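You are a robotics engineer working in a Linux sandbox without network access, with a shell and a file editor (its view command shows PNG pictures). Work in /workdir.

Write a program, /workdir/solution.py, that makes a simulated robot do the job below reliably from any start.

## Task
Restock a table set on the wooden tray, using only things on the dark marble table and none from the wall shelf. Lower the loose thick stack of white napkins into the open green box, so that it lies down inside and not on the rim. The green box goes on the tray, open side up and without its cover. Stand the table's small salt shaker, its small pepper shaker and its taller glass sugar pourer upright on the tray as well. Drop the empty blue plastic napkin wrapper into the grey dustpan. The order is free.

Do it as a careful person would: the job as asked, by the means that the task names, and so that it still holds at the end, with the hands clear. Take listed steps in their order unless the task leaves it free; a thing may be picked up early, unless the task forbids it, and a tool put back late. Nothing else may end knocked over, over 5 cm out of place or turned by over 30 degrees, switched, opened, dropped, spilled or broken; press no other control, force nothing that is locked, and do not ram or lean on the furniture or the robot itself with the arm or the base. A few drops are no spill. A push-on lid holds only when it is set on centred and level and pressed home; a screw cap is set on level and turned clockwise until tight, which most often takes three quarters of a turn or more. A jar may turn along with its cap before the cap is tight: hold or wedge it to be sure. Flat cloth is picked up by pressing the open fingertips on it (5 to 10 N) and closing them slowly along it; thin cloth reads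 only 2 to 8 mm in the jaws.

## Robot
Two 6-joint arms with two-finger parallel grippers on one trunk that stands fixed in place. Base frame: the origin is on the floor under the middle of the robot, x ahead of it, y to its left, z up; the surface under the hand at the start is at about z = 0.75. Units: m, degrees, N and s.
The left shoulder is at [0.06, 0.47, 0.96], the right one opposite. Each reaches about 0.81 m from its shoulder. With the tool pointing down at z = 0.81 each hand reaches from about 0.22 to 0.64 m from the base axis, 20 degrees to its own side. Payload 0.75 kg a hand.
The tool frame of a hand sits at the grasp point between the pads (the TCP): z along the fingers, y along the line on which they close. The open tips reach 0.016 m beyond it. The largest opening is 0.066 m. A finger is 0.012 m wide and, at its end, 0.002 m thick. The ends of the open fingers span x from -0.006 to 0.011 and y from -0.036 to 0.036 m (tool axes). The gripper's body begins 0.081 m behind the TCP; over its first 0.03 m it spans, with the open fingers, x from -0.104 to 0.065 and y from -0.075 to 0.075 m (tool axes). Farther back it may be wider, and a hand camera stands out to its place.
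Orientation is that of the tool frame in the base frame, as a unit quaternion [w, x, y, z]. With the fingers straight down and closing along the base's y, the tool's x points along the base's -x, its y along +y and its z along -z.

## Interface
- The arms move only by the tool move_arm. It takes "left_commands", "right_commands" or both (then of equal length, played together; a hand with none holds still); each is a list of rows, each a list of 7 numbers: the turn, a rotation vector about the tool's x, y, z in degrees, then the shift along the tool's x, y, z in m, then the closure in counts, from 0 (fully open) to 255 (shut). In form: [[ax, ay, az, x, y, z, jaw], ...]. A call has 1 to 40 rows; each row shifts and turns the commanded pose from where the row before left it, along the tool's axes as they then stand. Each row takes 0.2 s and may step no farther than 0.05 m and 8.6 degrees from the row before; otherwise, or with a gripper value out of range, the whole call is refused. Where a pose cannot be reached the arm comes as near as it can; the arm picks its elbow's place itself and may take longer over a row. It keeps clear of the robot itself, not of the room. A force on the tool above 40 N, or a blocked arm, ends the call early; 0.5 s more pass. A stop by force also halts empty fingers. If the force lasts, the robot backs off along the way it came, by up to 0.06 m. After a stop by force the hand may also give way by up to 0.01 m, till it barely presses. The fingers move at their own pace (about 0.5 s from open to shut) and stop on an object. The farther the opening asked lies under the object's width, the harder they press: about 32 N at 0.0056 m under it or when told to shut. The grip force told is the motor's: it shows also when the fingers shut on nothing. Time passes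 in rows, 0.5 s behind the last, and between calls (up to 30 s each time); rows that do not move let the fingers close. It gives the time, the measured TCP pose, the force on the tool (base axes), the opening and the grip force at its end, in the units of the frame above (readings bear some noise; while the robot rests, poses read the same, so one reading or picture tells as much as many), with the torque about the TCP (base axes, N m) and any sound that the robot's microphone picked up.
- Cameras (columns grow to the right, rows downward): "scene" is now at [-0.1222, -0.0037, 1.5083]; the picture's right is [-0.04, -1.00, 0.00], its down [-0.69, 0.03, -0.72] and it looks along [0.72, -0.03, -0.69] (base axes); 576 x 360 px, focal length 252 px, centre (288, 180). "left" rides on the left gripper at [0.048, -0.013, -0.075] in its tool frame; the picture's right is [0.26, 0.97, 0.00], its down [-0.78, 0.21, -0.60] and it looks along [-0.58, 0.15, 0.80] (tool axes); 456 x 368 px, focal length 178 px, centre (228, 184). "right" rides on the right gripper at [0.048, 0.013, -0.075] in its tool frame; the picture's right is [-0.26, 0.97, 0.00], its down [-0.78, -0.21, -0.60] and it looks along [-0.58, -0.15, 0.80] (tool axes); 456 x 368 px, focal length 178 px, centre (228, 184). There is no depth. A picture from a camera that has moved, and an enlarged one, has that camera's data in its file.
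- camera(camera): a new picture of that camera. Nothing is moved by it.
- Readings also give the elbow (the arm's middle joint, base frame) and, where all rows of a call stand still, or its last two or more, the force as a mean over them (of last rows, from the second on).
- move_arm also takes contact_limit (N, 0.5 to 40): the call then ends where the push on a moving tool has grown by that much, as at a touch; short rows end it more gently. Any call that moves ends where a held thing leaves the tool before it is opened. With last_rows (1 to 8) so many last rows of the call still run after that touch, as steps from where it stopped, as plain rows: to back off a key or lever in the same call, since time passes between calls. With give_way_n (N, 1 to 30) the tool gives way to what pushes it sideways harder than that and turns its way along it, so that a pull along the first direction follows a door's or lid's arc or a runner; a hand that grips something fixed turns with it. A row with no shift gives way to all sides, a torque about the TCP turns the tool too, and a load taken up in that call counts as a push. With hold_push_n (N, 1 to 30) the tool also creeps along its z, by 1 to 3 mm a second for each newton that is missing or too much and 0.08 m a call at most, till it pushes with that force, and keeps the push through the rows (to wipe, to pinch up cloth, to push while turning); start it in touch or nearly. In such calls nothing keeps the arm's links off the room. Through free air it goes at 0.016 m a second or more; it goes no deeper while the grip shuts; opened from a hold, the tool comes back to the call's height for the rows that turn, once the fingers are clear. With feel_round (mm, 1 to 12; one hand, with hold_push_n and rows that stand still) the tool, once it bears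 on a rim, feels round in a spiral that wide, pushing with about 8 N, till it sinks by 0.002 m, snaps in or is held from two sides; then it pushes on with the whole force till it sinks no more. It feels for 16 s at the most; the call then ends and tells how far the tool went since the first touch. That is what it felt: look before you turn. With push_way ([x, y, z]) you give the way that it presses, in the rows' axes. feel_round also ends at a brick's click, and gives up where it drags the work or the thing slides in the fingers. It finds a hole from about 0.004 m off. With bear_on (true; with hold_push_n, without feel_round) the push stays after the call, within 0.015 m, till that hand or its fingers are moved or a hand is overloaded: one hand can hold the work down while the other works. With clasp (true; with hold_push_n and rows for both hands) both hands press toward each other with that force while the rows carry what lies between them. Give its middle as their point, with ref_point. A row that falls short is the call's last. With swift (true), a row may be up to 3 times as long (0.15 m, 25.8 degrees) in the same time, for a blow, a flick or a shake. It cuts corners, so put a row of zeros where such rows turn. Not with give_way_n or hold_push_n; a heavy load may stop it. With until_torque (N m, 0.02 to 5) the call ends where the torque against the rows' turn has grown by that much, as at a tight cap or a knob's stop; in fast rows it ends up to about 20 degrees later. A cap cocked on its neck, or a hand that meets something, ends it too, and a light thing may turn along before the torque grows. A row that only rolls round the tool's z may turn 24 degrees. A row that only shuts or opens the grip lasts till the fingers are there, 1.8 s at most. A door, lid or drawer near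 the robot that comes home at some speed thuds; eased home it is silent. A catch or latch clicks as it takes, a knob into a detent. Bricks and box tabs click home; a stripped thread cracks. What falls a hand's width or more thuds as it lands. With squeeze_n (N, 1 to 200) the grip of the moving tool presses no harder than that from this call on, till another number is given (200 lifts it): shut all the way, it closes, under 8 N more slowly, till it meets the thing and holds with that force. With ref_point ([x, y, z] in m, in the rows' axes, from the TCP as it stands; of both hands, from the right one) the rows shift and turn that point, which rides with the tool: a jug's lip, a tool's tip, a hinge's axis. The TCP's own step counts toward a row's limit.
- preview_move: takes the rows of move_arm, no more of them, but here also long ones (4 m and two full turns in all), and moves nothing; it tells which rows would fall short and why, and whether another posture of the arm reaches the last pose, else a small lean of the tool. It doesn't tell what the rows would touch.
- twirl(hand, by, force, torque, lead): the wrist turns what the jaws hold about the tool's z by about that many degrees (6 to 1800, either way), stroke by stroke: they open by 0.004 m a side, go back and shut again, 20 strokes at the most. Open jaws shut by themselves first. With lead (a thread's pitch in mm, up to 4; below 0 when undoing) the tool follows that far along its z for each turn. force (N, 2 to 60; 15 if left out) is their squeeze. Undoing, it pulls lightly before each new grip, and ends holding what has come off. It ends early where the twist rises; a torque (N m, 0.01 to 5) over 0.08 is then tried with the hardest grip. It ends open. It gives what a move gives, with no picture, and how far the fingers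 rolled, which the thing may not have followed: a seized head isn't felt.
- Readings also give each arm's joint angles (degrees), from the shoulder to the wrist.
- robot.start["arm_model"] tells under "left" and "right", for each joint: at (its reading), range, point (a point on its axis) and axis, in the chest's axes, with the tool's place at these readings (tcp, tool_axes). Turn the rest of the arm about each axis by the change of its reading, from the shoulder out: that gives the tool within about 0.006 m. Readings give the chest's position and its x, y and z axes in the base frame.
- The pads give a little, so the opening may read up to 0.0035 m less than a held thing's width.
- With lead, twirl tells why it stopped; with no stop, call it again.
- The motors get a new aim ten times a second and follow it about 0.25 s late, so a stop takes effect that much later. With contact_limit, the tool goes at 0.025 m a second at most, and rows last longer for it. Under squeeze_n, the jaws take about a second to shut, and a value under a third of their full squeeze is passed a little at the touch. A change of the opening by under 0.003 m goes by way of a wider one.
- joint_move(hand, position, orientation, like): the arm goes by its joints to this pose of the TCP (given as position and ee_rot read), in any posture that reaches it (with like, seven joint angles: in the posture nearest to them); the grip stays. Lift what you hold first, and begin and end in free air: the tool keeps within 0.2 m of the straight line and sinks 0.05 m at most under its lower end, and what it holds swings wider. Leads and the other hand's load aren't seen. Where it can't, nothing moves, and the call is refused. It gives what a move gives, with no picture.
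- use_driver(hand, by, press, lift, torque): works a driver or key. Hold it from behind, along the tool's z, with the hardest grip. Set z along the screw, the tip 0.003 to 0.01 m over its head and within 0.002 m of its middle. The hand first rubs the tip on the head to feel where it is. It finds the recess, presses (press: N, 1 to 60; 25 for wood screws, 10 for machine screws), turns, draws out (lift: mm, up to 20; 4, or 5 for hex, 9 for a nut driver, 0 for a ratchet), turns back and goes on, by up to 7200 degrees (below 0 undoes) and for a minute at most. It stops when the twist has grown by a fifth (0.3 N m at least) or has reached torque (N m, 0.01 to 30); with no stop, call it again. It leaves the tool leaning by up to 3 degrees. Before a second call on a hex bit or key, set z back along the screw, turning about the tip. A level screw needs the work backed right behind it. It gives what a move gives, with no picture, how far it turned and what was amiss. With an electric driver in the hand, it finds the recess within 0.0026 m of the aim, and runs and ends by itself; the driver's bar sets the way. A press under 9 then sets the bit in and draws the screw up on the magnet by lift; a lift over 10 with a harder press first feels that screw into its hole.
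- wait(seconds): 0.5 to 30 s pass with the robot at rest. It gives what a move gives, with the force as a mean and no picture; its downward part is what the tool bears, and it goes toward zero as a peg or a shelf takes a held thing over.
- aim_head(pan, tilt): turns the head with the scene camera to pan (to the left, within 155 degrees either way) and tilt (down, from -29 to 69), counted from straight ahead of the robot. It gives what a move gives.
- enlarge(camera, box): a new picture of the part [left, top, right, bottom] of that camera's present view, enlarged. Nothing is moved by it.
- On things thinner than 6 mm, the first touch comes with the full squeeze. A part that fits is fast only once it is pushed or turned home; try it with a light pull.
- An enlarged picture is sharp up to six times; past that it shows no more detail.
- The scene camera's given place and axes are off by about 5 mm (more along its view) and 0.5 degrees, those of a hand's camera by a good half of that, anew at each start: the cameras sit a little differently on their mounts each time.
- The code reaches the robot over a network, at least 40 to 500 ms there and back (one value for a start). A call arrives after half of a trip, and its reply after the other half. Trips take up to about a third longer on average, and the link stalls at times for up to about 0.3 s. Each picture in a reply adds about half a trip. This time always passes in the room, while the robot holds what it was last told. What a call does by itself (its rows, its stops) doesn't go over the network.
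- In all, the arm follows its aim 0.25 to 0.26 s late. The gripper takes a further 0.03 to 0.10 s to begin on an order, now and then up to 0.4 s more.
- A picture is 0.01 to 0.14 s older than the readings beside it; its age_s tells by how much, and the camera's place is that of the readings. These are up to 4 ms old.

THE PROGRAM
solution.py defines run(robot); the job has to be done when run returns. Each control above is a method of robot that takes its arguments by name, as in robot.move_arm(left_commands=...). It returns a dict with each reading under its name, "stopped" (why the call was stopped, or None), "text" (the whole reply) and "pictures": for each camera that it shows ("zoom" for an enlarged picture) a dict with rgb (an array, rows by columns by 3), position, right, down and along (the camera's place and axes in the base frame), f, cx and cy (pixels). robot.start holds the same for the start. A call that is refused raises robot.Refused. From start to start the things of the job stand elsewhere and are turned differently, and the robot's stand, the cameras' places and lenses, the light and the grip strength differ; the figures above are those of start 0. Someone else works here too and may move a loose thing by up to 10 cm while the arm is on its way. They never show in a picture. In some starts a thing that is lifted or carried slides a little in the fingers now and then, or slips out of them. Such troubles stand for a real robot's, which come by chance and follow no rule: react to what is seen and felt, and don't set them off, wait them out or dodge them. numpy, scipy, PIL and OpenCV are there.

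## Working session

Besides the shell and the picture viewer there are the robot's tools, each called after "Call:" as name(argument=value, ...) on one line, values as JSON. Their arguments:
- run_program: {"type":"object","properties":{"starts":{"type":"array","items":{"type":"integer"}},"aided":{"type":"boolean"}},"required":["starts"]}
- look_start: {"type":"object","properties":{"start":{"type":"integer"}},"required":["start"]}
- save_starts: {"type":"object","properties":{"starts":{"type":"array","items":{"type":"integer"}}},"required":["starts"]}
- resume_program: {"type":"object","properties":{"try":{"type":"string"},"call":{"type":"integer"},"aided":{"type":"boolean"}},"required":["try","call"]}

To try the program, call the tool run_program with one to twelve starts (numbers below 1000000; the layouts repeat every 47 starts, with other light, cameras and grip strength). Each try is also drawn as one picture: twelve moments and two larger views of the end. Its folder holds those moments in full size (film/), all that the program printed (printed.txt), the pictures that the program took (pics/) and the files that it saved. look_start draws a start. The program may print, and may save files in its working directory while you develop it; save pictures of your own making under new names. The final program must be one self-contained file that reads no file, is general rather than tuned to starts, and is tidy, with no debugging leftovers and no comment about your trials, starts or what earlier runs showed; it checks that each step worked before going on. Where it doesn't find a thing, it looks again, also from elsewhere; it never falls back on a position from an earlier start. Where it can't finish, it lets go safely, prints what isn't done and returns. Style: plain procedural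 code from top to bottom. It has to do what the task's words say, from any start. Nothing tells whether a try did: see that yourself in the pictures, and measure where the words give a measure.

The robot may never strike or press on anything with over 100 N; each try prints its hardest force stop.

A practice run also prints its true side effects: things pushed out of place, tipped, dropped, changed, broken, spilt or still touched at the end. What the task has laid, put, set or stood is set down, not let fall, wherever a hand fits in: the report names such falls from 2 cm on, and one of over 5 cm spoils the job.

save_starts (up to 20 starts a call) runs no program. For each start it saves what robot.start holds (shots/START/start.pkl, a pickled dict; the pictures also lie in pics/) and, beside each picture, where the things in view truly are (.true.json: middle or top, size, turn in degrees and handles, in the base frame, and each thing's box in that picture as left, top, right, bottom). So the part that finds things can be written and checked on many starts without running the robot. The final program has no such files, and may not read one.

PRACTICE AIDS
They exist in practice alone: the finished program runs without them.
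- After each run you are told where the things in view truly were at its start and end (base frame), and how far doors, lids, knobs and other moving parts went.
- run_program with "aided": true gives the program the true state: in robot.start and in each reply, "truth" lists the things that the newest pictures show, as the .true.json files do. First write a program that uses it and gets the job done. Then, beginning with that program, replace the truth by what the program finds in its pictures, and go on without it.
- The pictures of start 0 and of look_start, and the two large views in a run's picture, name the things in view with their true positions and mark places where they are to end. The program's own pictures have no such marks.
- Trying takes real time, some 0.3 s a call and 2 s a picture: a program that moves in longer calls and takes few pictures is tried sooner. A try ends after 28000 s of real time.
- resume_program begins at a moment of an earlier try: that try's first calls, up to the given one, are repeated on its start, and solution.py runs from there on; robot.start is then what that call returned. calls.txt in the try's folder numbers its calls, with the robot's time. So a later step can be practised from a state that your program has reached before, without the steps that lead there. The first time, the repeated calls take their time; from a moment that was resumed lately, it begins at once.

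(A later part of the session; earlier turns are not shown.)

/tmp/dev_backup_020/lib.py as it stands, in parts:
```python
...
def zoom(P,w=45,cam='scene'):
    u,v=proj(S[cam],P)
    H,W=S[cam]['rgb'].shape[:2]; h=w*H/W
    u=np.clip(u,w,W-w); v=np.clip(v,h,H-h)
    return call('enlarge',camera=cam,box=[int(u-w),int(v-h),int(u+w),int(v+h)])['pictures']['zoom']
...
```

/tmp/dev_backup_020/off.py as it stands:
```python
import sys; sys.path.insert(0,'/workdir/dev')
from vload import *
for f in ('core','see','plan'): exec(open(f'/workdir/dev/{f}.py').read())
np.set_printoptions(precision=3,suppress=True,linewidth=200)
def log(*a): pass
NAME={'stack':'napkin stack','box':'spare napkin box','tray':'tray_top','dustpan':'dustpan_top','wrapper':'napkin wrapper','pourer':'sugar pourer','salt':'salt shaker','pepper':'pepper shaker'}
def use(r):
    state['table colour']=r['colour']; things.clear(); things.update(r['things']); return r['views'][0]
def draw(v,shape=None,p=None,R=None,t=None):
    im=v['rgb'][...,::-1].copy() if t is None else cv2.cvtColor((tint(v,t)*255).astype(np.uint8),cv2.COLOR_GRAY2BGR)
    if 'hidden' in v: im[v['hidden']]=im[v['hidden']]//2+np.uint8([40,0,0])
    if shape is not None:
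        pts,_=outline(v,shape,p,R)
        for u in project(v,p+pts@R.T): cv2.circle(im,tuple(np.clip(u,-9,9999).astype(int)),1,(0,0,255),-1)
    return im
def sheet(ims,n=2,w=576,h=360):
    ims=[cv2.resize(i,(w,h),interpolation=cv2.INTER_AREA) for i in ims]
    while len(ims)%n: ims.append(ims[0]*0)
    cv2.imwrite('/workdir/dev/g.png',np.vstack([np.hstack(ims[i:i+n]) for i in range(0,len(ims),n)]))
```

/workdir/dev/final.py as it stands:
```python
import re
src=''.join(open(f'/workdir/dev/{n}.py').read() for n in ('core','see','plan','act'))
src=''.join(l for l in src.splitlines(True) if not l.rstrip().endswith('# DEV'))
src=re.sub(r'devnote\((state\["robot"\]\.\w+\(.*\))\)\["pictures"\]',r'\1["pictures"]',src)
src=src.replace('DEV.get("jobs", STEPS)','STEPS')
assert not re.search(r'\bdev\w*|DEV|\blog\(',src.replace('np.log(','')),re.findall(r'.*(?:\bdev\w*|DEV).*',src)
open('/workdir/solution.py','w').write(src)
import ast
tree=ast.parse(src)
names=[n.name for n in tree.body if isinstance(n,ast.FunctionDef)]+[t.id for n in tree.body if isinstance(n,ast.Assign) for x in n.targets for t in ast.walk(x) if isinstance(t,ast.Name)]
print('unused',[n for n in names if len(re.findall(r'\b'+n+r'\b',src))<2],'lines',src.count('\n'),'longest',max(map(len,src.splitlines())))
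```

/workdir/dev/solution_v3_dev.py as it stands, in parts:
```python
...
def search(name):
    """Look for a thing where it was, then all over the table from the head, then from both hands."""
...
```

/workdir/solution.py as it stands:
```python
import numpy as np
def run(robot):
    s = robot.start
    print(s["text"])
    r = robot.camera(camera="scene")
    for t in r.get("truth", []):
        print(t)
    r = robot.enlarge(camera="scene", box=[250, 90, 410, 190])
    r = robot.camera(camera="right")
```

Call:
resume_program(try="054_start3008", call=165, aided=true)

```text
start 3008: the program ran to its end; ended at 291 s after 3 calls; force stops 0; side effects: spare box is still touched; picture: runs/055_start3008/film.png
truly, at the start (base frame, m): napkin stack middle [0.42, 0.23, 0.767]; spare napkin box top [0.347, -0.019, 0.753], turned -45.0 degrees; spare napkin box middle [0.347, -0.019, 0.78], turned -45.0 degrees; tray top [0.618, -0.134, 0.759], turned 90.0 degrees; salt shaker middle [0.397, -0.159, 0.794], turned -65.0 degrees; pepper shaker middle [0.29, -0.282, 0.794], turned 42.0 degrees; sugar pourer middle [0.457, -0.476, 0.817], turned 107.0 degrees; napkin wrapper middle [0.583, 0.471, 0.763]; dustpan top [0.65, 0.24, 0.755], turned 0.0 degrees; wooden tray middle [0.618, -0.134, 0.781], turned 90.0 degrees
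truly, at the end (base frame, m): napkin stack middle [0.599, -0.066, 0.778]; spare napkin box top [0.597, -0.07, 0.762], turned -164.0 degrees; spare napkin box middle [0.597, -0.07, 0.789], turned -164.0 degrees; salt shaker middle [0.601, -0.175, 0.803], turned -167.0 degrees; pepper shaker middle [0.559, -0.249, 0.803], turned 81.0 degrees; sugar pourer middle [0.661, -0.25, 0.826], turned 57.0 degrees; napkin wrapper middle [0.645, 0.229, 0.77]; dustpan top [0.65, 0.24, 0.755], turned 0.0 degrees; wooden tray middle [0.618, -0.134, 0.781], turned 90.0 degrees; dustpan middle [0.612, 0.24, 0.782], turned 0.0 degrees; spare napkin box base middle [0.87, -0.1, 0.757], turned -90.0 degrees; napkin box middle [0.93, 0.05, 0.78], turned -90.0 degrees; standing paper napkin middle [0.649, -0.44, 0.84], its own corners [[0.648, -0.408, 0.79], [0.653, -0.472, 0.79], [0.655, -0.482, 0.888], [0.642, -0.398, 0.888]], 8% lying open; full napkin box middle [0.65, -0.44, 0.785], turned -82.0 degrees; full napkin box base middle [0.65, -0.44, 0.757], turned -82.0 degrees; napkin box base middle [0.95, 0.21, 0.757], turned -90.0 degrees
: [0.0, 50.1]
{'name': 'napkin stack', 'centre': [0.599, -0.066, 0.778], 'corners': [[0.662, -0.101, 0.783], [0.634, -0.003, 0.774], [0.534, -0.031, 0.795], [0.563, -0.129, 0.794]], 'top_z': 0.795}
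{'name': 'spare napkin box', 'top': [0.597, -0.07, 0.762], 'size': [0.111, 0.111], 'yaw': -164.0}
{'name': 'spare napkin box', 'centre': [0.597, -0.07, 0.789], 'size': [0.116, 0.116, 0.06], 'yaw': -164.0, 'tilt': 0, 'foot_top_z': [0.759, 0.819]}
{'name': 'tray', 'top': [0.618, -0.134, 0.759], 'size': [0.328, 0.228], 'yaw': 90.0}
{'name': 'salt shaker', 'centre': [0.601, -0.175, 0.803], 'size': [0.042, 0.042, 0.088], 'yaw': -167.0, 'tilt': 0, 'foot_top_z': [0.759, 0.847]}
{'name': 'pepper shaker', 'centre': [0.559, -0.249, 0.803], 'size': [0.042, 0.042, 0.088], 'yaw': 81.0, 'tilt': 0, 'foot_top_z': [0.759, 0.847]}
{'name': 'sugar pourer', 'centre': [0.661, -0.25, 0.826], 'size': [0.068, 0.068, 0.135], 'yaw': 57.0, 'tilt': 0, 'foot_top_z': [0.759, 0.894]}
{'name': 'napkin wrapper', 'centre': [0.645, 0.229, 0.77], 'corners': [[0.705, 0.164, 0.769], [0.708, 0.322, 0.762], [0.574, 0.306, 0.783], [0.59, 0.158, 0.777]], 'top_z': 0.808}
{'name': 'dustpan', 'top': [0.65, 0.24, 0.755], 'size': [0.143, 0.202], 'yaw': 0.0}
{'name': 'wooden tray', 'centre': [0.618, -0.134, 0.781], 'size': [0.36, 0.26, 0.062], 'yaw': 90.0, 'tilt': 0, 'foot_top_z': [0.75, 0.812], 'handles': [[0.619, -0.309, 0.806], [0.617, 0.04, 0.806]]}
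{'name': 'dustpan', 'centre': [0.612, 0.24, 0.782], 'size': [0.343, 0.245, 0.064], 'yaw': 0.0, 'tilt': 0, 'foot_top_z': [0.75, 0.814], 'handles': [[0.494, 0.24, 0.799]]}
{'name': 'spare napkin box base', 'centre': [0.87, -0.1, 0.757], 'size': [0.119, 0.119, 0.014], 'yaw': -90.0, 'tilt': 0, 'foot_top_z': [0.75, 0.764]}
{'name': 'napkin box', 'centre': [0.93, 0.05, 0.78], 'size': [0.116, 0.116, 0.06], 'yaw': -90.0, 'tilt': 0, 'foot_top_z': [0.75, 0.81]}
{'name': 'standing paper napkin', 'centre': [0.649, -0.44, 0.84], 'corners': [[0.655, -0.482, 0.888], [0.642, -0.398, 0.888], [0.642, -0.398, 0.888], [0.655, -0.482, 0.888]], 'top_z': 0.891, 'own_corners': [[0.648, -0.408, 0.79], [0.653, -0.472, 0.79], [0.655, -0.482, 0.888], [0.642, -0.398, 0.888]], 'lies_open': 0.08}
{'name': 'full napkin box', 'centre': [0.65, -0.44, 0.785], 'size': [0.116, 0.116, 0.06], 'yaw': -82.0, 'tilt': 180, 'foot_top_z': [0.755, 0.815]}
{'name': 'full napkin box base', 'centre': [0.65, -0.44, 0.757], 'size': [0.119, 0.119, 0.014], 'yaw': -82.0, 'tilt': 180, 'foot_top_z': [0.75, 0.764]}
```

```bash
cd /workdir && cp dev/solution_v2.py solution.py; cat runs/055_start3008/printed.txt | head -30 | cut -c1-300
```

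```text
time: 290.2
left_position: [0.2162, 0.4911, 1.0657]
left_ee_rot: [0.012, -0.005, 0.999, -0.03]
left_contact_force: [-0.2, -0.3, -0.8]
left_moment: [-0.02, -0.07, 0.05]
left_opening: 0.0658
left_grasp_force: 0.0
left_joint angles: [-12.3, -39.2, 0.0, 122.5, 3.6, 95.9, -11.4]
left_elbow: [-0.0815, 0.4409, 1.2317]
right_position: [0.5774, -0.0101, 0.8249]
right_ee_rot: [0.441, -0.134, 0.886, 0.052]
right_contact_force: [5.1, 8.2, 14.3]
right_moment: [-0.15, -0.14, -0.27]
right_opening: 0.0015
right_grasp_force: 32.9
right_joint angles: [48.9, 56.7, 0.0, 58.8, -59.2, 30.8, 75.1]
right_elbow: [0.2453, -0.2586, 1.0762]
right joints allow a turn about the tool's z of: [100.0, -250.0]
chest position: [-0.0003, 0.0001, 0.9602]
chest axes: [[1.0, 0.0, 0.0004], [0.0, 1.0, 0.0], [-0.0004, 0.0, 1.0]]
head pan, tilt: [0.0, 50.1]
{'name': 'napkin stack', 'centre': [0.599, -0.066, 0.778], 'corners': [[0.662, -0.101, 0.783], [0.634, -0.003, 0.774], [0.534, -0.031, 0.795], [0.563, -0.129, 0.794]], 'top_z': 0.795}
{'name': 'spare napkin box', 'top': [0.597, -0.07, 0.762], 'size': [0.111, 0.111], 'yaw': -164.0}
{'name': 'spare napkin box', 'centre': [0.597, -0.07, 0.789], 'size': [0.116, 0.116, 0.06], 'yaw': -164.0, 'tilt': 0, 'foot_top_z': [0.759, 0.819]}
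{'name': 'tray', 'top': [0.618, -0.134, 0.759], 'size': [0.328, 0.228], 'yaw': 90.0}
{'name': 'salt shaker', 'centre': [0.601, -0.175, 0.803], 'size': [0.042, 0.042, 0.088], 'yaw': -167.0, 'tilt': 0, 'foot_top_z': [0.759, 0.847]}
{'name': 'pepper shaker', 'centre': [0.559, -0.249, 0.803], 'size': [0.042, 0.042, 0.088], 'yaw': 81.0, 'tilt': 0, 'foot_top_z': [0.759, 0.847]}
{'name': 'sugar pourer', 'centre': [0.661, -0.25, 0.826], 'size': [0.068, 0.068, 0.135], 'yaw': 57.0, 'tilt': 0, 'foot_top_z': [0.759, 0.894]}
{'name': 'napkin wrapper', 'centre': [0.645, 0.229, 0.77], 'corners': [[0.705, 0.164, 0.769], [0.708, 0.322, 0.762], [0.574, 0.306, 0.783], [0.59, 0.158, 0.777]], 'top_z': 0.808}
{'name': 'dustpan', 'top': [0.65, 0.24, 0.755], 'size': [0.143, 0.202], 'yaw': 0.0}
```

```bash
cd /workdir && cat > dev/t_down.py <<'EOF'
import re,sys,glob,collections
rows=[]
for f in sorted(glob.glob('runs/04[5-9]_*/log.txt')+glob.glob('runs/05[0-9]_*/log.txt')):
    L=open(f).read().splitlines(); name=None; moves=[]
    for i,l in enumerate(L):
        if l.startswith('====='): name=l.split()[1]; moves=[]
        m=re.match(r'\[(\d+)\] t=\S+ (\w) p=\[(.*?)\] (?:err=\[(.*?)\] rot=\S+|jaws) F=\[(.*?)\] open=(\S+) grip=(\S+)',l)
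        if not m: continue
        p=[float(x) for x in m[3].split()]; e=[float(x) for x in m[4].split()] if m[4] else None; F=[float(x) for x in m[5].split()]
        rec=dict(p=p,e=e,F=F,o=float(m[6]),g=float(m[7]))
        if e is None and moves and moves[-1]['g']>10 and rec['g']<5 and name in('salt','pepper','pourer','box'):
            tz=moves[-1]['p'][2]-moves[-1]['e'][2]/1000 if moves[-1]['e'] else None
            down=[x for x in moves[-3:] if x['e'] and tz and abs(x['p'][2]-x['e'][2]/1000-tz)<0.001]
            nxt=next((re.search(r'err=\[(.*?)\]',k) for k in L[i+1:i+2]),None)
            rows.append((f.split('/')[1],name,[(round(x['e'][2]),round(x['F'][2])) for x in down],round((rec['p'][2]-moves[-1]['p'][2])*1000),nxt and nxt[1]))
        moves.append(rec)
print(len(rows),collections.Counter(len(r[2]) for r in rows))
for r in rows:
    if sum(e for e,_ in r[2])>12: print(r)
EOF
python3 dev/t_down.py
```

```text
164 Counter({1: 120, 2: 43, 0: 1})
('047_start1', 'pourer', [(12, 3), (11, 5)], -8, ' 1.  -0.3 -7. ')
('047_start11', 'pourer', [(19, 2), (3, 3)], 3, '-2.   0.2 -9.1')
('047_start15', 'box', [(13, 3), (2, 4)], 2, '  0.4  -0.5 -13.9')
('047_start19', 'salt', [(11, 4), (4, 6)], 0, ' -2.3   0.1 -11.9')
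('047_start27', 'pourer', [(10, 7), (10, 2)], -8, ' -2.    1.9 -10.4')
('047_start27', 'box', [(15, 9), (8, 11)], -11, '-0.6 -0.5 -9.5')
('047_start30', 'pourer', [(13, 2), (4, 4)], -1, '-0.  -0.3 -5.3')
('047_start4', 'pourer', [(16, 2), (2, 0)], 2, '-1.  -1.  -7.2')
('047_start496', 'box', [(11, 4), (4, 6)], 0, '  0.2  -1.5 -10.1')
('047_start9', 'pepper', [(10, 4), (3, 8)], 0, '  0.5  -0.9 -11.4')
('049_start0', 'pourer', [(9, 4), (4, 2)], 0, ' 1.   0.1 -6.5')
('049_start11', 'salt', [(15, 5), (3, 6)], 0, ' -1.6  -0.5 -14.2')
('049_start11', 'box', [(10, 5), (5, 6)], -1, ' -1.7   2.1 -11.1')
('049_start19', 'pepper', [(8, 12), (8, 18)], -16, '-0.4 -1.5 -6. ')
('049_start27', 'salt', [(10, 5), (3, 7)], -2, ' -1.   -0.4 -11.5')
('049_start27', 'box', [(10, 9), (10, 12)], -11, ' -4.    0.9 -13.4')
('049_start30', 'pepper', [(11, 4), (2, 4)], -2, '-0.  -0.6 -6.3')
('049_start38', 'pourer', [(13, 2), (1, 4)], 0, ' 1.2  0.8 -4.7')
('049_start38', 'box', [(9, 5), (4, 5)], 0, ' -0.4  -1.3 -10.5')
('051_start2001', 'box', [(12, 10), (8, 11)], -12, ' -4.2   0.2 -17.1')
('051_start2006', 'pourer', [(18, 2), (3, 4)], 0, ' 0.5 -1.1 -4.2')
('054_start3008', 'pourer', [(17, 3), (3, 4)], 0, ' 0.   0.4 -7.6')
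('054_start3008', 'salt', [(7, 8), (7, 9)], 0, ' -3.8   2.  -19.9')
('054_start3008', 'pepper', [(9, 14), (9, 21)], -21, '-0.8  1.  -5.9')
('054_start3008', 'box', [(15, 12), (15, 16)], 0, '-10.2 -11.  -38.9')
('054_start3009', 'box', [(7, 8), (6, 8)], -8, '-0.9 -2.2 -8.1')
('054_start3019', 'pourer', [(15, 2), (5, 3)], 0, ' 0.1  1.9 -9.4')
```

```bash
cd /workdir && python3 dev/final.py && cp solution.py dev/solution_v3.py && wc -l solution.py && grep -n -i "dev\b\|devnote\|log(\|open(\|pickle\|truth\|# DEV" solution.py | head; grep -n "#" solution.py | cut -c1-150
```

```text
unused [] lines 1649 longest 120
1649 solution.py
395:    level = np.log(flat.mean(2) + 5)
712:        slopes = np.array([cv2.Sobel(c, -1, 1, 0) + 1j * cv2.Sobel(c, -1, 0, 1) for c in np.log(colours(view))]) / 8
722:    return np.log([sample(channel, pixels) for channel in colours(view)]) * in_sight(view, pixels)
1259:    """Find out how an arm's readings differ from the truth."""
14:# ---------------------------------------------------------------- robot data
24:NEARLY_STRAIGHT = np.radians(64)  # the elbow's reading
32:# Spread of: joint zeros, sag per N m, the map's place, axes and scale, the tool's place and axes.
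39:state = {}  # the robot, the table's map and how far the job has got
40:arms = {}  # for each hand: its readings, its error model and the points of what it holds
41:things = {}  # for each thing that has been seen: the middle of its foot ("p"), its turn ("yaw") and a jar's "tilt"
44:# ------------------------------------------------------------------ geometry
108:# ------------------------------------------------- where the hands truly are
166:# -------------------------------------------------------------------- moving
287:# ------------------------------------------------------------------- cameras
516:# ------------------------------------------------------------ finding things
525:# Each thing's corners about the middle of its foot, the turn after which it looks the same, and how much of its
526:# outline has to be seen.
535:# Radius and height of a jar's rings: its crown, the top and foot of its cap's band, the shoulder and foot of its glass,
536:# and the top and foot of its filling.
743:    # A highlight may cover two points of each row.
832:# ------------------------------------------------------------------ planning
834:SLIDE = 0.02  # how far a carried thing may have slid down in the fingers
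835:# What each thing takes up: middle (x, y), half length, half width, rounding and height, in its own axes.
850:# Sections of a finger along the tool's z: its two edges in x, and its thickness.
856:# The height at which a jar is gripped, and the squeeze under which it can still turn between the pads.
859:# The hand's lean and its openings for pinching the stack, and the stack's tilt as it goes into the box.
1040:    # The jar takes the farthest spot of a set, so that the hand need not reach over it later.
1136:# ------------------------------------------------------------ looking around
1210:    # The shakers look alike, so the one that is not in question claims its place first.
1270:# ------------------------------------------------------- holding, letting go
1370:# --------------------------------------------------------------- the wrapper
1411:# ------------------------------------------------------ shakers and the pourer
1452:# ----------------------------------------------------------------- the stack
1551:# ------------------------------------------------------------------- the box
1578:# ------------------------------------------------------------------- the job
1579:# For each thing: what has to be found for it, and the step in words.
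```

Call:
run_program(starts=[3020,3021,3022,3023,3024,3025,3026,3027,3028,3029,3030,3031])

```text
start 3020: the program ran to its end; ended at 276 s after 179 calls; force stops 0; side effects: none; picture: runs/056_start3020/film.png
truly, at the start (base frame, m): napkin stack middle [0.32, 0.23, 0.767]; spare napkin box top [0.255, 0.103, 0.753], turned 176.0 degrees; spare napkin box middle [0.255, 0.103, 0.78], turned 176.0 degrees; tray top [0.51, -0.09, 0.759], turned -90.0 degrees; salt shaker middle [0.3, -0.094, 0.794], turned 90.0 degrees; pepper shaker middle [0.364, -0.346, 0.794], turned -1.0 degrees; sugar pourer middle [0.263, -0.399, 0.817], turned -157.0 degrees; napkin wrapper middle [0.483, 0.471, 0.763]; dustpan top [0.55, 0.24, 0.755], turned 0.0 degrees; wooden tray middle [0.51, -0.09, 0.781], turned -90.0 degrees; dustpan middle [0.512, 0.24, 0.782], turned 0.0 degrees; standing paper napkin middle [0.549, -0.44, 0.84], its own corners [[0.548, -0.408, 0.79], [0.553, -0.472, 0.79], [0.555, -0.482, 0.888], [0.542, -0.398, 0.888]], 8% lying open; full napkin box middle [0.55, -0.44, 0.785], turned -82.0 degrees
truly, at the end (base frame, m): napkin stack middle [0.471, 0.005, 0.778]; spare napkin box top [0.47, 0.003, 0.762], turned 90.0 degrees; spare napkin box middle [0.47, 0.003, 0.789], turned 90.0 degrees; tray top [0.51, -0.09, 0.759], turned -90.0 degrees; salt shaker middle [0.556, -0.201, 0.803], turned 150.0 degrees; pepper shaker middle [0.446, -0.185, 0.803], turned -31.0 degrees; sugar pourer middle [0.556, -0.107, 0.826], turned 131.0 degrees; napkin wrapper middle [0.559, 0.239, 0.766]; dustpan top [0.55, 0.24, 0.755], turned 0.0 degrees; standing paper napkin middle [0.549, -0.44, 0.84], its own corners [[0.548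, -0.408, 0.79], [0.553, -0.472, 0.79], [0.555, -0.482, 0.888], [0.542, -0.398, 0.888]], 8% lying open; full napkin box middle [0.55, -0.44, 0.785], turned -82.0 degrees
All done.

start 3021: the program ran to its end; ended at 280 s after 205 calls; force stops 0; side effects: none; picture: runs/056_start3021/film.png
truly, at the start (base frame, m): napkin stack middle [0.42, 0.23, 0.767]; spare napkin box top [0.338, 0.081, 0.753], turned -35.0 degrees; spare napkin box middle [0.338, 0.081, 0.78], turned -35.0 degrees; tray top [0.582, -0.096, 0.759], turned -88.0 degrees; salt shaker middle [0.287, -0.098, 0.794], turned 155.0 degrees; pepper shaker middle [0.381, -0.242, 0.794], turned 118.0 degrees; sugar pourer middle [0.413, -0.444, 0.817], turned 20.0 degrees; napkin wrapper middle [0.583, 0.471, 0.763]; dustpan top [0.65, 0.24, 0.755], turned 0.0 degrees; dustpan middle [0.612, 0.24, 0.782], turned 0.0 degrees; wooden tray middle [0.582, -0.096, 0.781], turned -88.0 degrees
truly, at the end (base frame, m): napkin stack middle [0.542, -0.023, 0.778]; spare napkin box top [0.539, -0.02, 0.762], turned -89.0 degrees; spare napkin box middle [0.539, -0.02, 0.789], turned -89.0 degrees; tray top [0.582, -0.096, 0.759], turned -88.0 degrees; salt shaker middle [0.584, -0.133, 0.803], turned 38.0 degrees; pepper shaker middle [0.525, -0.211, 0.803], turned 141.0 degrees; sugar pourer middle [0.651, -0.208, 0.826], turned -58.0 degrees; napkin wrapper middle [0.663, 0.234, 0.768]; dustpan top [0.65, 0.24, 0.755], turned 0.0 degrees
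All done.

start 3022: the program ran to its end; ended at 309 s after 177 calls; force stops 0; side effects: none; picture: runs/056_start3022/film.png
truly, at the start (base frame, m): napkin stack middle [0.37, 0.23, 0.767]; spare napkin box top [0.275, -0.006, 0.753], turned -72.0 degrees; spare napkin box middle [0.275, -0.006, 0.78], turned -72.0 degrees; tray top [0.6, -0.163, 0.759], turned -91.0 degrees; salt shaker middle [0.377, -0.143, 0.794], turned 141.0 degrees; pepper shaker middle [0.243, -0.297, 0.794], turned 13.0 degrees; sugar pourer middle [0.326, -0.387, 0.817], turned 88.0 degrees; napkin wrapper middle [0.533, 0.471, 0.763]; dustpan top [0.6, 0.24, 0.755], turned 0.0 degrees; wooden tray middle [0.6, -0.163, 0.781], turned -91.0 degrees; dustpan middle [0.562, 0.24, 0.782], turned 0.0 degrees; standing paper napkin middle [0.599, -0.44, 0.84], its own corners [[0.598, -0.408, 0.79], [0.603, -0.472, 0.79], [0.605, -0.482, 0.888], [0.592, -0.398, 0.888]], 8% lying open
truly, at the end (base frame, m): napkin stack middle [0.577, -0.082, 0.778]; spare napkin box top [0.576, -0.08, 0.762], turned 178.0 degrees; spare napkin box middle [0.576, -0.08, 0.789], turned 178.0 degrees; tray top [0.6, -0.163, 0.759], turned -91.0 degrees; salt shaker middle [0.605, -0.201, 0.803], turned 32.0 degrees; pepper shaker middle [0.536, -0.277, 0.803], turned 82.0 degrees; sugar pourer middle [0.665, -0.281, 0.826], turned -18.0 degrees; napkin wrapper middle [0.61, 0.231, 0.766]; dustpan top [0.6, 0.24, 0.755], turned 0.0 degrees; standing paper napkin middle [0.599, -0.44, 0.84], its own corners [[0.598, -0.408, 0.79], [0.603, -0.472, 0.79], [0.605, -0.482, 0.888], [0.592, -0.398, 0.888]], 8% lying open
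All done.

start 3023: the program ran to its end; ended at 329 s after 191 calls; force stops 0; side effects: none; picture: runs/056_start3023/film.png
truly, at the start (base frame, m): napkin stack middle [0.42, 0.23, 0.767]; spare napkin box top [0.311, 0.001, 0.753], turned 83.0 degrees; spare napkin box middle [0.311, 0.001, 0.78], turned 83.0 degrees; tray top [0.61, -0.09, 0.759], turned -90.0 degrees; salt shaker middle [0.363, -0.133, 0.794], turned 110.0 degrees; pepper shaker middle [0.379, -0.323, 0.794], turned 98.0 degrees; sugar pourer middle [0.46, -0.43, 0.817], turned -32.0 degrees; napkin wrapper middle [0.583, 0.471, 0.763]; dustpan top [0.609, 0.244, 0.755], turned -174.0 degrees; wooden tray middle [0.61, -0.09, 0.781], turned -90.0 degrees; dustpan middle [0.647, 0.248, 0.782], turned -174.0 degrees
truly, at the end (base frame, m): napkin stack middle [0.588, -0.018, 0.778]; spare napkin box top [0.586, -0.015, 0.762], turned -1.0 degrees; spare napkin box middle [0.586, -0.015, 0.789], turned -1.0 degrees; tray top [0.61, -0.09, 0.759], turned -90.0 degrees; salt shaker middle [0.62, -0.126, 0.803], turned 18.0 degrees; pepper shaker middle [0.55, -0.204, 0.803], turned 58.0 degrees; sugar pourer middle [0.677, -0.206, 0.826], turned -89.0 degrees; napkin wrapper middle [0.618, 0.235, 0.769]; dustpan top [0.609, 0.244, 0.755], turned -174.0 degrees
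All done.

start 3024: the program ran to its end; ended at 282 s after 203 calls; force stops 0; side effects: none; picture: runs/056_start3024/film.png
truly, at the start (base frame, m): napkin stack middle [0.32, 0.23, 0.767]; spare napkin box top [0.248, -0.02, 0.753], turned -88.0 degrees; spare napkin box middle [0.248, -0.02, 0.78], turned -88.0 degrees; tray top [0.506, -0.053, 0.759], turned 5.0 degrees; salt shaker middle [0.229, -0.182, 0.794], turned 65.0 degrees; pepper shaker middle [0.221, -0.268, 0.794], turned 112.0 degrees; sugar pourer middle [0.215, -0.357, 0.817], turned 66.0 degrees; napkin wrapper middle [0.483, 0.471, 0.763]; dustpan top [0.55, 0.24, 0.755], turned 0.0 degrees; standing paper napkin middle [0.549, -0.44, 0.84], its own corners [[0.548, -0.408, 0.79], [0.553, -0.472, 0.79], [0.555, -0.482, 0.888], [0.542, -0.398, 0.888]], 8% lying open; full napkin box middle [0.55, -0.44, 0.785], turned -82.0 degrees; boxed napkin stack middle [0.55, -0.44, 0.772]; full napkin box base middle [0.55, -0.44, 0.757], turned -82.0 degrees; open paper napkin middle [0.54, -0.68, 0.751], its own corners [[0.443, -0.568, 0.75], [0.428, -0.777, 0.75], [0.637, -0.792, 0.75], [0.652, -0.583, 0.75]], 100% lying open; dustpan middle [0.512, 0.24, 0.782], turned 0.0 degrees; wooden tray middle [0.506, -0.053, 0.781], turned 5.0 degrees
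truly, at the end (base frame, m): napkin stack middle [0.443, -0.026, 0.778]; spare napkin box top [0.447, -0.029, 0.762], turned -175.0 degrees; spare napkin box middle [0.447, -0.029, 0.789], turned -175.0 degrees; tray top [0.506, -0.053, 0.759], turned 5.0 degrees; salt shaker middle [0.497, -0.119, 0.803], turned 104.0 degrees; pepper shaker middle [0.4, -0.126, 0.803], turned 136.0 degrees; sugar pourer middle [0.57, -0.091, 0.826], turned 144.0 degrees; napkin wrapper middle [0.564, 0.236, 0.769]; dustpan top [0.55, 0.24, 0.755], turned 0.0 degrees; standing paper napkin middle [0.549, -0.44, 0.84], its own corners [[0.548, -0.408, 0.79], [0.553, -0.472, 0.79], [0.555, -0.482, 0.888], [0.542, -0.398, 0.888]], 8% lying open; full napkin box middle [0.55, -0.44, 0.785], turned -82.0 degrees
All done.

start 3025: the program ran to its end; ended at 306 s after 177 calls; force stops 0; side effects: none; picture: runs/056_start3025/film.png
truly, at the start (base frame, m): napkin stack middle [0.32, 0.28, 0.767]; spare napkin box top [0.282, 0.133, 0.753], turned 126.0 degrees; spare napkin box middle [0.282, 0.133, 0.78], turned 126.0 degrees; tray top [0.51, -0.04, 0.759], turned -90.0 degrees; salt shaker middle [0.273, -0.004, 0.794], turned -64.0 degrees; pepper shaker middle [0.275, -0.184, 0.794], turned 69.0 degrees; sugar pourer middle [0.373, -0.361, 0.817], turned 146.0 degrees; napkin wrapper middle [0.483, 0.521, 0.763]; dustpan top [0.585, 0.287, 0.755], turned 1.0 degrees; wooden tray middle [0.51, -0.04, 0.781], turned -90.0 degrees; dustpan middle [0.547, 0.287, 0.782], turned 1.0 degrees
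truly, at the end (base frame, m): napkin stack middle [0.554, 0.039, 0.778]; spare napkin box top [0.55, 0.04, 0.762], turned 179.0 degrees; spare napkin box middle [0.55, 0.04, 0.789], turned 179.0 degrees; tray top [0.51, -0.04, 0.759], turned -90.0 degrees; salt shaker middle [0.448, -0.057, 0.803], turned -128.0 degrees; pepper shaker middle [0.449, -0.151, 0.803], turned 115.0 degrees; sugar pourer middle [0.576, -0.153, 0.826], turned -142.0 degrees; napkin wrapper middle [0.58, 0.287, 0.769]; dustpan top [0.585, 0.287, 0.755], turned 1.0 degrees; standing paper napkin middle [0.549, -0.39, 0.84], its own corners [[0.548, -0.358, 0.79], [0.553, -0.422, 0.79], [0.555, -0.432, 0.888], [0.542, -0.348, 0.888]], 8% lying open; full napkin box middle [0.55, -0.39, 0.785], turned -82.0 degrees
All done.

start 3026: the program ran to its end; ended at 272 s after 192 calls; force stops 0; side effects: none; picture: runs/056_start3026/film.png
truly, at the start (base frame, m): napkin stack middle [0.42, 0.23, 0.767]; spare napkin box top [0.322, -0.087, 0.753], turned -10.0 degrees; spare napkin box middle [0.322, -0.087, 0.78], turned -10.0 degrees; tray top [0.638, -0.133, 0.759], turned -98.0 degrees; salt shaker middle [0.345, -0.22, 0.794], turned 86.0 degrees; pepper shaker middle [0.403, -0.29, 0.794], turned 171.0 degrees; sugar pourer middle [0.326, -0.333, 0.817], turned 84.0 degrees; napkin wrapper middle [0.583, 0.471, 0.763]; dustpan top [0.65, 0.24, 0.755], turned 0.0 degrees
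truly, at the end (base frame, m): napkin stack middle [0.623, -0.055, 0.778]; spare napkin box top [0.621, -0.055, 0.762], turned -98.0 degrees; spare napkin box middle [0.621, -0.055, 0.789], turned -98.0 degrees; tray top [0.638, -0.133, 0.759], turned -98.0 degrees; salt shaker middle [0.635, -0.17, 0.803], turned 103.0 degrees; pepper shaker middle [0.561, -0.238, 0.803], turned -178.0 degrees; sugar pourer middle [0.685, -0.255, 0.826], turned 120.0 degrees; napkin wrapper middle [0.666, 0.236, 0.767]; dustpan top [0.65, 0.24, 0.755], turned 0.0 degrees
All done.

start 3027: the program ran to its end; ended at 320 s after 185 calls; force stops 0; side effects: none; picture: runs/056_start3027/film.png
truly, at the start (base frame, m): napkin stack middle [0.42, 0.23, 0.767]; spare napkin box top [0.37, -0.02, 0.753], turned -27.0 degrees; spare napkin box middle [0.37, -0.02, 0.78], turned -27.0 degrees; tray top [0.636, -0.095, 0.759], turned 88.0 degrees; salt shaker middle [0.285, -0.168, 0.794], turned 85.0 degrees; pepper shaker middle [0.444, -0.37, 0.794], turned -25.0 degrees; sugar pourer middle [0.36, -0.374, 0.817], turned -3.0 degrees; napkin wrapper middle [0.583, 0.471, 0.763]; dustpan top [0.632, 0.256, 0.755], turned -3.0 degrees; wooden tray middle [0.636, -0.095, 0.781], turned 88.0 degrees
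truly, at the end (base frame, m): napkin stack middle [0.6, -0.02, 0.778]; spare napkin box top [0.599, -0.016, 0.762], turned -4.0 degrees; spare napkin box middle [0.599, -0.016, 0.789], turned -4.0 degrees; tray top [0.636, -0.095, 0.759], turned 88.0 degrees; salt shaker middle [0.618, -0.132, 0.803], turned -12.0 degrees; pepper shaker middle [0.57, -0.206, 0.803], turned -42.0 degrees; sugar pourer middle [0.675, -0.211, 0.826], turned 77.0 degrees; napkin wrapper middle [0.649, 0.252, 0.767]; dustpan top [0.632, 0.256, 0.755], turned -3.0 degrees
All done.

start 3028: the program ran to its end; ended at 332 s after 199 calls; force stops 0; side effects: none; picture: runs/056_start3028/film.png
truly, at the start (base frame, m): napkin stack middle [0.42, 0.23, 0.767]; spare napkin box top [0.348, -0.016, 0.753], turned 70.0 degrees; spare napkin box middle [0.348, -0.016, 0.78], turned 70.0 degrees; tray top [0.61, -0.09, 0.759], turned -90.0 degrees; salt shaker middle [0.293, -0.182, 0.794], turned -3.0 degrees; pepper shaker middle [0.438, -0.141, 0.794], turned 14.0 degrees; sugar pourer middle [0.302, -0.317, 0.817], turned -148.0 degrees; napkin wrapper middle [0.583, 0.471, 0.763]; dustpan top [0.65, 0.24, 0.755], turned 0.0 degrees; wooden tray middle [0.61, -0.09, 0.781], turned -90.0 degrees
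truly, at the end (base frame, m): napkin stack middle [0.567, 0.0, 0.778]; spare napkin box top [0.565, 0.003, 0.762], turned 0.0 degrees; spare napkin box middle [0.565, 0.003, 0.789], turned 0.0 degrees; tray top [0.61, -0.09, 0.759], turned -90.0 degrees; salt shaker middle [0.587, -0.127, 0.803], turned -111.0 degrees; pepper shaker middle [0.553, -0.198, 0.803], turned 46.0 degrees; sugar pourer middle [0.653, -0.204, 0.826], turned 131.0 degrees; napkin wrapper middle [0.662, 0.232, 0.772]; dustpan top [0.65, 0.24, 0.755], turned 0.0 degrees
All done.

start 3029: the program ran to its end; ended at 285 s after 198 calls; force stops 0; side effects: none; picture: runs/056_start3029/film.png
truly, at the start (base frame, m): napkin stack middle [0.37, 0.28, 0.767]; spare napkin box top [0.272, 0.153, 0.753], turned 86.0 degrees; spare napkin box middle [0.272, 0.153, 0.78], turned 86.0 degrees; tray top [0.56, -0.04, 0.759], turned -90.0 degrees; salt shaker middle [0.266, -0.059, 0.794], turned 67.0 degrees; pepper shaker middle [0.244, -0.27, 0.794], turned -15.0 degrees; sugar pourer middle [0.286, -0.365, 0.817], turned 122.0 degrees; napkin wrapper middle [0.533, 0.521, 0.763]; dustpan top [0.589, 0.287, 0.755], turned 177.0 degrees; wooden tray middle [0.56, -0.04, 0.781], turned -90.0 degrees; dustpan middle [0.627, 0.285, 0.782], turned 177.0 degrees
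truly, at the end (base frame, m): napkin stack middle [0.557, 0.017, 0.778]; spare napkin box top [0.558, 0.015, 0.762], turned 139.0 degrees; spare napkin box middle [0.558, 0.015, 0.789], turned 139.0 degrees; tray top [0.56, -0.04, 0.759], turned -90.0 degrees; salt shaker middle [0.498, -0.057, 0.803], turned -43.0 degrees; pepper shaker middle [0.497, -0.154, 0.803], turned 33.0 degrees; sugar pourer middle [0.6, -0.156, 0.826], turned -160.0 degrees; napkin wrapper middle [0.587, 0.282, 0.769]; dustpan top [0.589, 0.287, 0.755], turned 177.0 degrees
All done.

start 3030: the program ran to its end; ended at 308 s after 187 calls; force stops 0; side effects: none; picture: runs/056_start3030/film.png
truly, at the start (base frame, m): napkin stack middle [0.37, 0.23, 0.767]; spare napkin box top [0.267, 0.087, 0.753], turned 77.0 degrees; spare napkin box middle [0.267, 0.087, 0.78], turned 77.0 degrees; tray top [0.56, -0.09, 0.759], turned -90.0 degrees; salt shaker middle [0.249, -0.191, 0.794], turned -7.0 degrees; pepper shaker middle [0.322, -0.227, 0.794], turned -76.0 degrees; sugar pourer middle [0.301, -0.309, 0.817], turned -1.0 degrees; napkin wrapper middle [0.533, 0.471, 0.763]; dustpan top [0.6, 0.24, 0.755], turned 0.0 degrees; wooden tray middle [0.56, -0.09, 0.781], turned -90.0 degrees; dustpan middle [0.562, 0.24, 0.782], turned 0.0 degrees; standing paper napkin middle [0.599, -0.44, 0.84], its own corners [[0.598, -0.408, 0.79], [0.603, -0.472, 0.79], [0.605, -0.482, 0.888], [0.592, -0.398, 0.888]], 8% lying open
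truly, at the end (base frame, m): napkin stack middle [0.522, -0.018, 0.778]; spare napkin box top [0.52, -0.015, 0.762], turned 0.0 degrees; spare napkin box middle [0.52, -0.015, 0.789], turned 0.0 degrees; tray top [0.56, -0.09, 0.759], turned -90.0 degrees; salt shaker middle [0.565, -0.128, 0.803], turned -148.0 degrees; pepper shaker middle [0.5, -0.203, 0.803], turned -27.0 degrees; sugar pourer middle [0.628, -0.207, 0.826], turned -114.0 degrees; napkin wrapper middle [0.603, 0.23, 0.767]; dustpan top [0.6, 0.24, 0.755], turned 0.0 degrees; standing paper napkin middle [0.599, -0.44, 0.84], its own corners [[0.598, -0.408, 0.79], [0.603, -0.472, 0.79], [0.605, -0.482, 0.888], [0.592, -0.398, 0.888]], 8% lying open
All done.

start 3031: the program ran to its end; ended at 334 s after 208 calls; force stops 0; side effects: none; picture: runs/056_start3031/film.png
truly, at the start (base frame, m): napkin stack middle [0.37, 0.23, 0.767]; spare napkin box top [0.295, 0.092, 0.753], turned -98.0 degrees; spare napkin box middle [0.295, 0.092, 0.78], turned -98.0 degrees; tray top [0.576, -0.102, 0.759], turned 90.0 degrees; salt shaker middle [0.279, -0.094, 0.794], turned 16.0 degrees; pepper shaker middle [0.236, -0.196, 0.794], turned -61.0 degrees; sugar pourer middle [0.361, -0.421, 0.817], turned -172.0 degrees; napkin wrapper middle [0.533, 0.471, 0.763]; dustpan top [0.6, 0.24, 0.755], turned 0.0 degrees; dustpan middle [0.562, 0.24, 0.782], turned 0.0 degrees; wooden tray middle [0.576, -0.102, 0.781], turned 90.0 degrees
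truly, at the end (base frame, m): napkin stack middle [0.553, -0.032, 0.778]; spare napkin box top [0.55, -0.029, 0.762], turned -180.0 degrees; spare napkin box middle [0.55, -0.029, 0.789], turned -180.0 degrees; tray top [0.576, -0.102, 0.759], turned 90.0 degrees; salt shaker middle [0.579, -0.141, 0.803], turned -132.0 degrees; pepper shaker middle [0.512, -0.216, 0.803], turned 17.0 degrees; sugar pourer middle [0.641, -0.217, 0.826], turned 111.0 degrees; napkin wrapper middle [0.605, 0.234, 0.768]; dustpan top [0.6, 0.24, 0.755], turned 0.0 degrees; standing paper napkin middle [0.599, -0.44, 0.84], its own corners [[0.598, -0.408, 0.79], [0.603, -0.472, 0.79], [0.605, -0.482, 0.888], [0.592, -0.398, 0.888]], 8% lying open
All done.
```

```bash
cd /workdir && cmp solution.py dev/solution_v3.py && cmp solution.py runs/056_start3031/solution.py && echo same && ls runs | tail -13 && ls runs/056_start3020 && ls runs/056_start3020/pics | tail -8 && cat dev/ends.py | head -40 && cat dev/story2.py | head -40
```

```text
same
055_start3008
056_start3020
056_start3021
056_start3022
056_start3023
056_start3024
056_start3025
056_start3026
056_start3027
056_start3028
056_start3029
056_start3030
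056_start3031
calls.txt
film
film.png
pics
printed.txt
solution.py
208_zoom.json
208_zoom.png
209_zoom.json
209_zoom.png
210_zoom.json
210_zoom.png
211_zoom.json
211_zoom.png
exec(open('/workdir/dev/off.py').read())
import glob
ims=[]
for d in sorted(glob.glob(f'runs/{sys.argv[1]}*/views.pkl'),key=lambda d:int(d.split('start')[1][:-10])):
    r=load(d[:-10])[-1]; v=use(r); im=draw(v); c=project(v,(r['things']['tray']['p']+r['things']['dustpan']['p'])/2+[0,-.02,.03]).astype(int)
    im=im[max(c[1]-65,0):c[1]+65,max(c[0]-180,0):c[0]+180].copy(); cv2.putText(im,d.split('/')[1],(2,12),0,.4,(0,255,255),1); ims.append(im)
sheet(ims,3,480,173)
import sys,glob,cv2,numpy as np,os
# the middle tiles of each whole-table look after the first, per try
rows=[]
for d in sys.argv[1:]:
    d='runs/'+d; fs=sorted(glob.glob(d+'/pics/*.png')); ims=[]
    for i,f in enumerate(fs):
        if f.endswith('scene.png') and int(os.path.basename(f)[:3])>0:
            t=[cv2.imread(x) for x in fs[i+1:i+7]]
            im=np.vstack([np.hstack(t[:3]),np.hstack(t[3:])]); h,w=im.shape[:2]; im=cv2.resize(im[int(h*.2):,int(w*.15):int(w*.85)],(390,186),interpolation=cv2.INTER_AREA)
            cv2.putText(im,d.split('start')[1]+' '+os.path.basename(f)[:3],(2,14),0,.5,(0,255,255)); ims.append(im)
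    ims=ims[:1]+ims[1:][-3:]
    while len(ims)<4: ims.append(ims[0]*0)
    rows.append(np.hstack(ims))
cv2.imwrite('/workdir/dev/g.png',np.vstack(rows))
```

```bash
cd /workdir && cat > dev/endsheet.py <<'EOF'
import sys,glob,cv2,numpy as np,json,os
# the program's own last close views (dustpan, box) of each try
tiles=[]
for d in sorted(glob.glob(f'runs/{sys.argv[1]}_start*')):
    fs=sorted(glob.glob(d+'/pics/*zoom.png'))
    ims=[cv2.resize(cv2.imread(f),(256,160),interpolation=cv2.INTER_AREA) for f in (fs[-11],fs[-1])]
    im=np.hstack(ims); n=len(glob.glob(d+'/pics/*scene.png'))
    cv2.putText(im,f"{d.split('start')[1]} looks={n}",(2,14),0,.5,(0,255,255)); tiles.append(im)
while len(tiles)%3: tiles.append(tiles[0]*0)
cv2.imwrite('dev/g.png',np.vstack([np.hstack(tiles[i:i+3]) for i in range(0,len(tiles),3)]))
EOF
python3 dev/endsheet.py 056
```

```text
(no output)
```

View /workdir/dev/g.png

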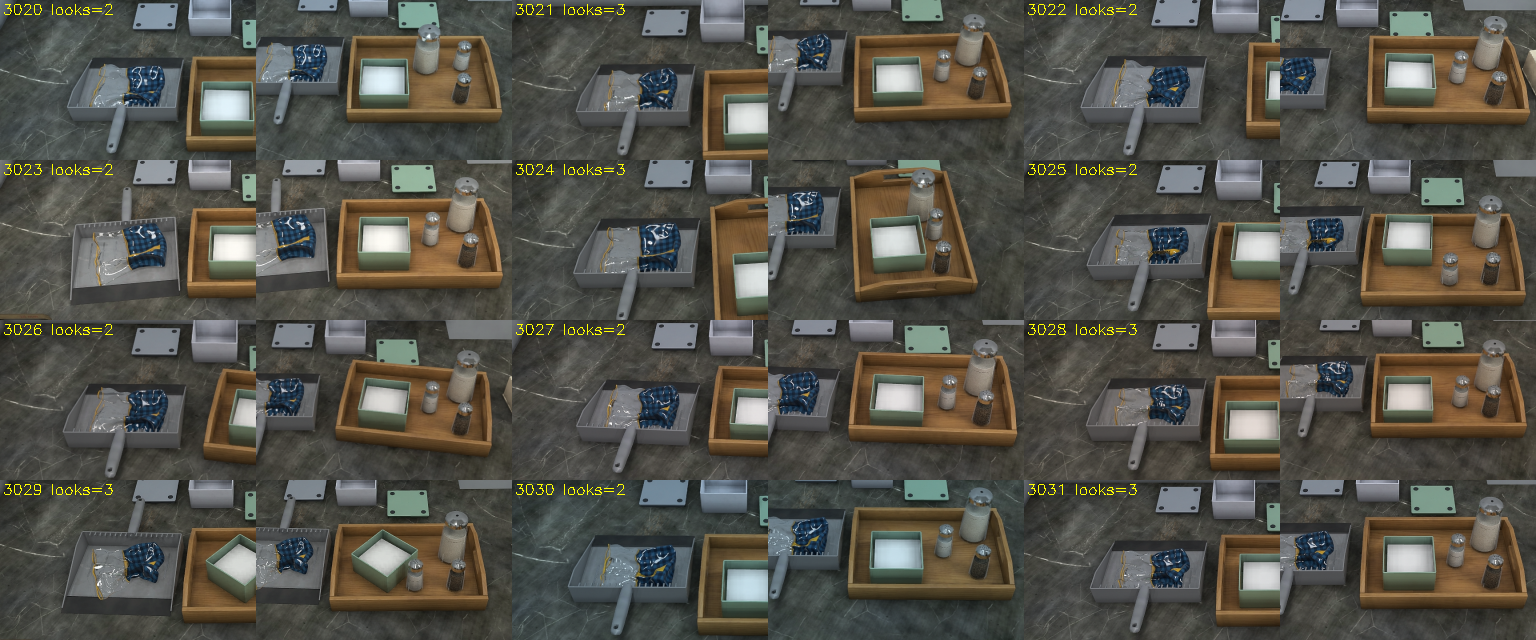

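```bash
cd /workdir && python3 dev/story2.py 056_start3021 056_start3024 056_start3028 056_start3029 056_start3031 && python3 -c "
import cv2
im=cv2.imread('dev/g.png'); cv2.imwrite('dev/g.png',cv2.resize(im[:,:780],None,fx=1.4,fy=1.4))"
```

```text
(no output)
```

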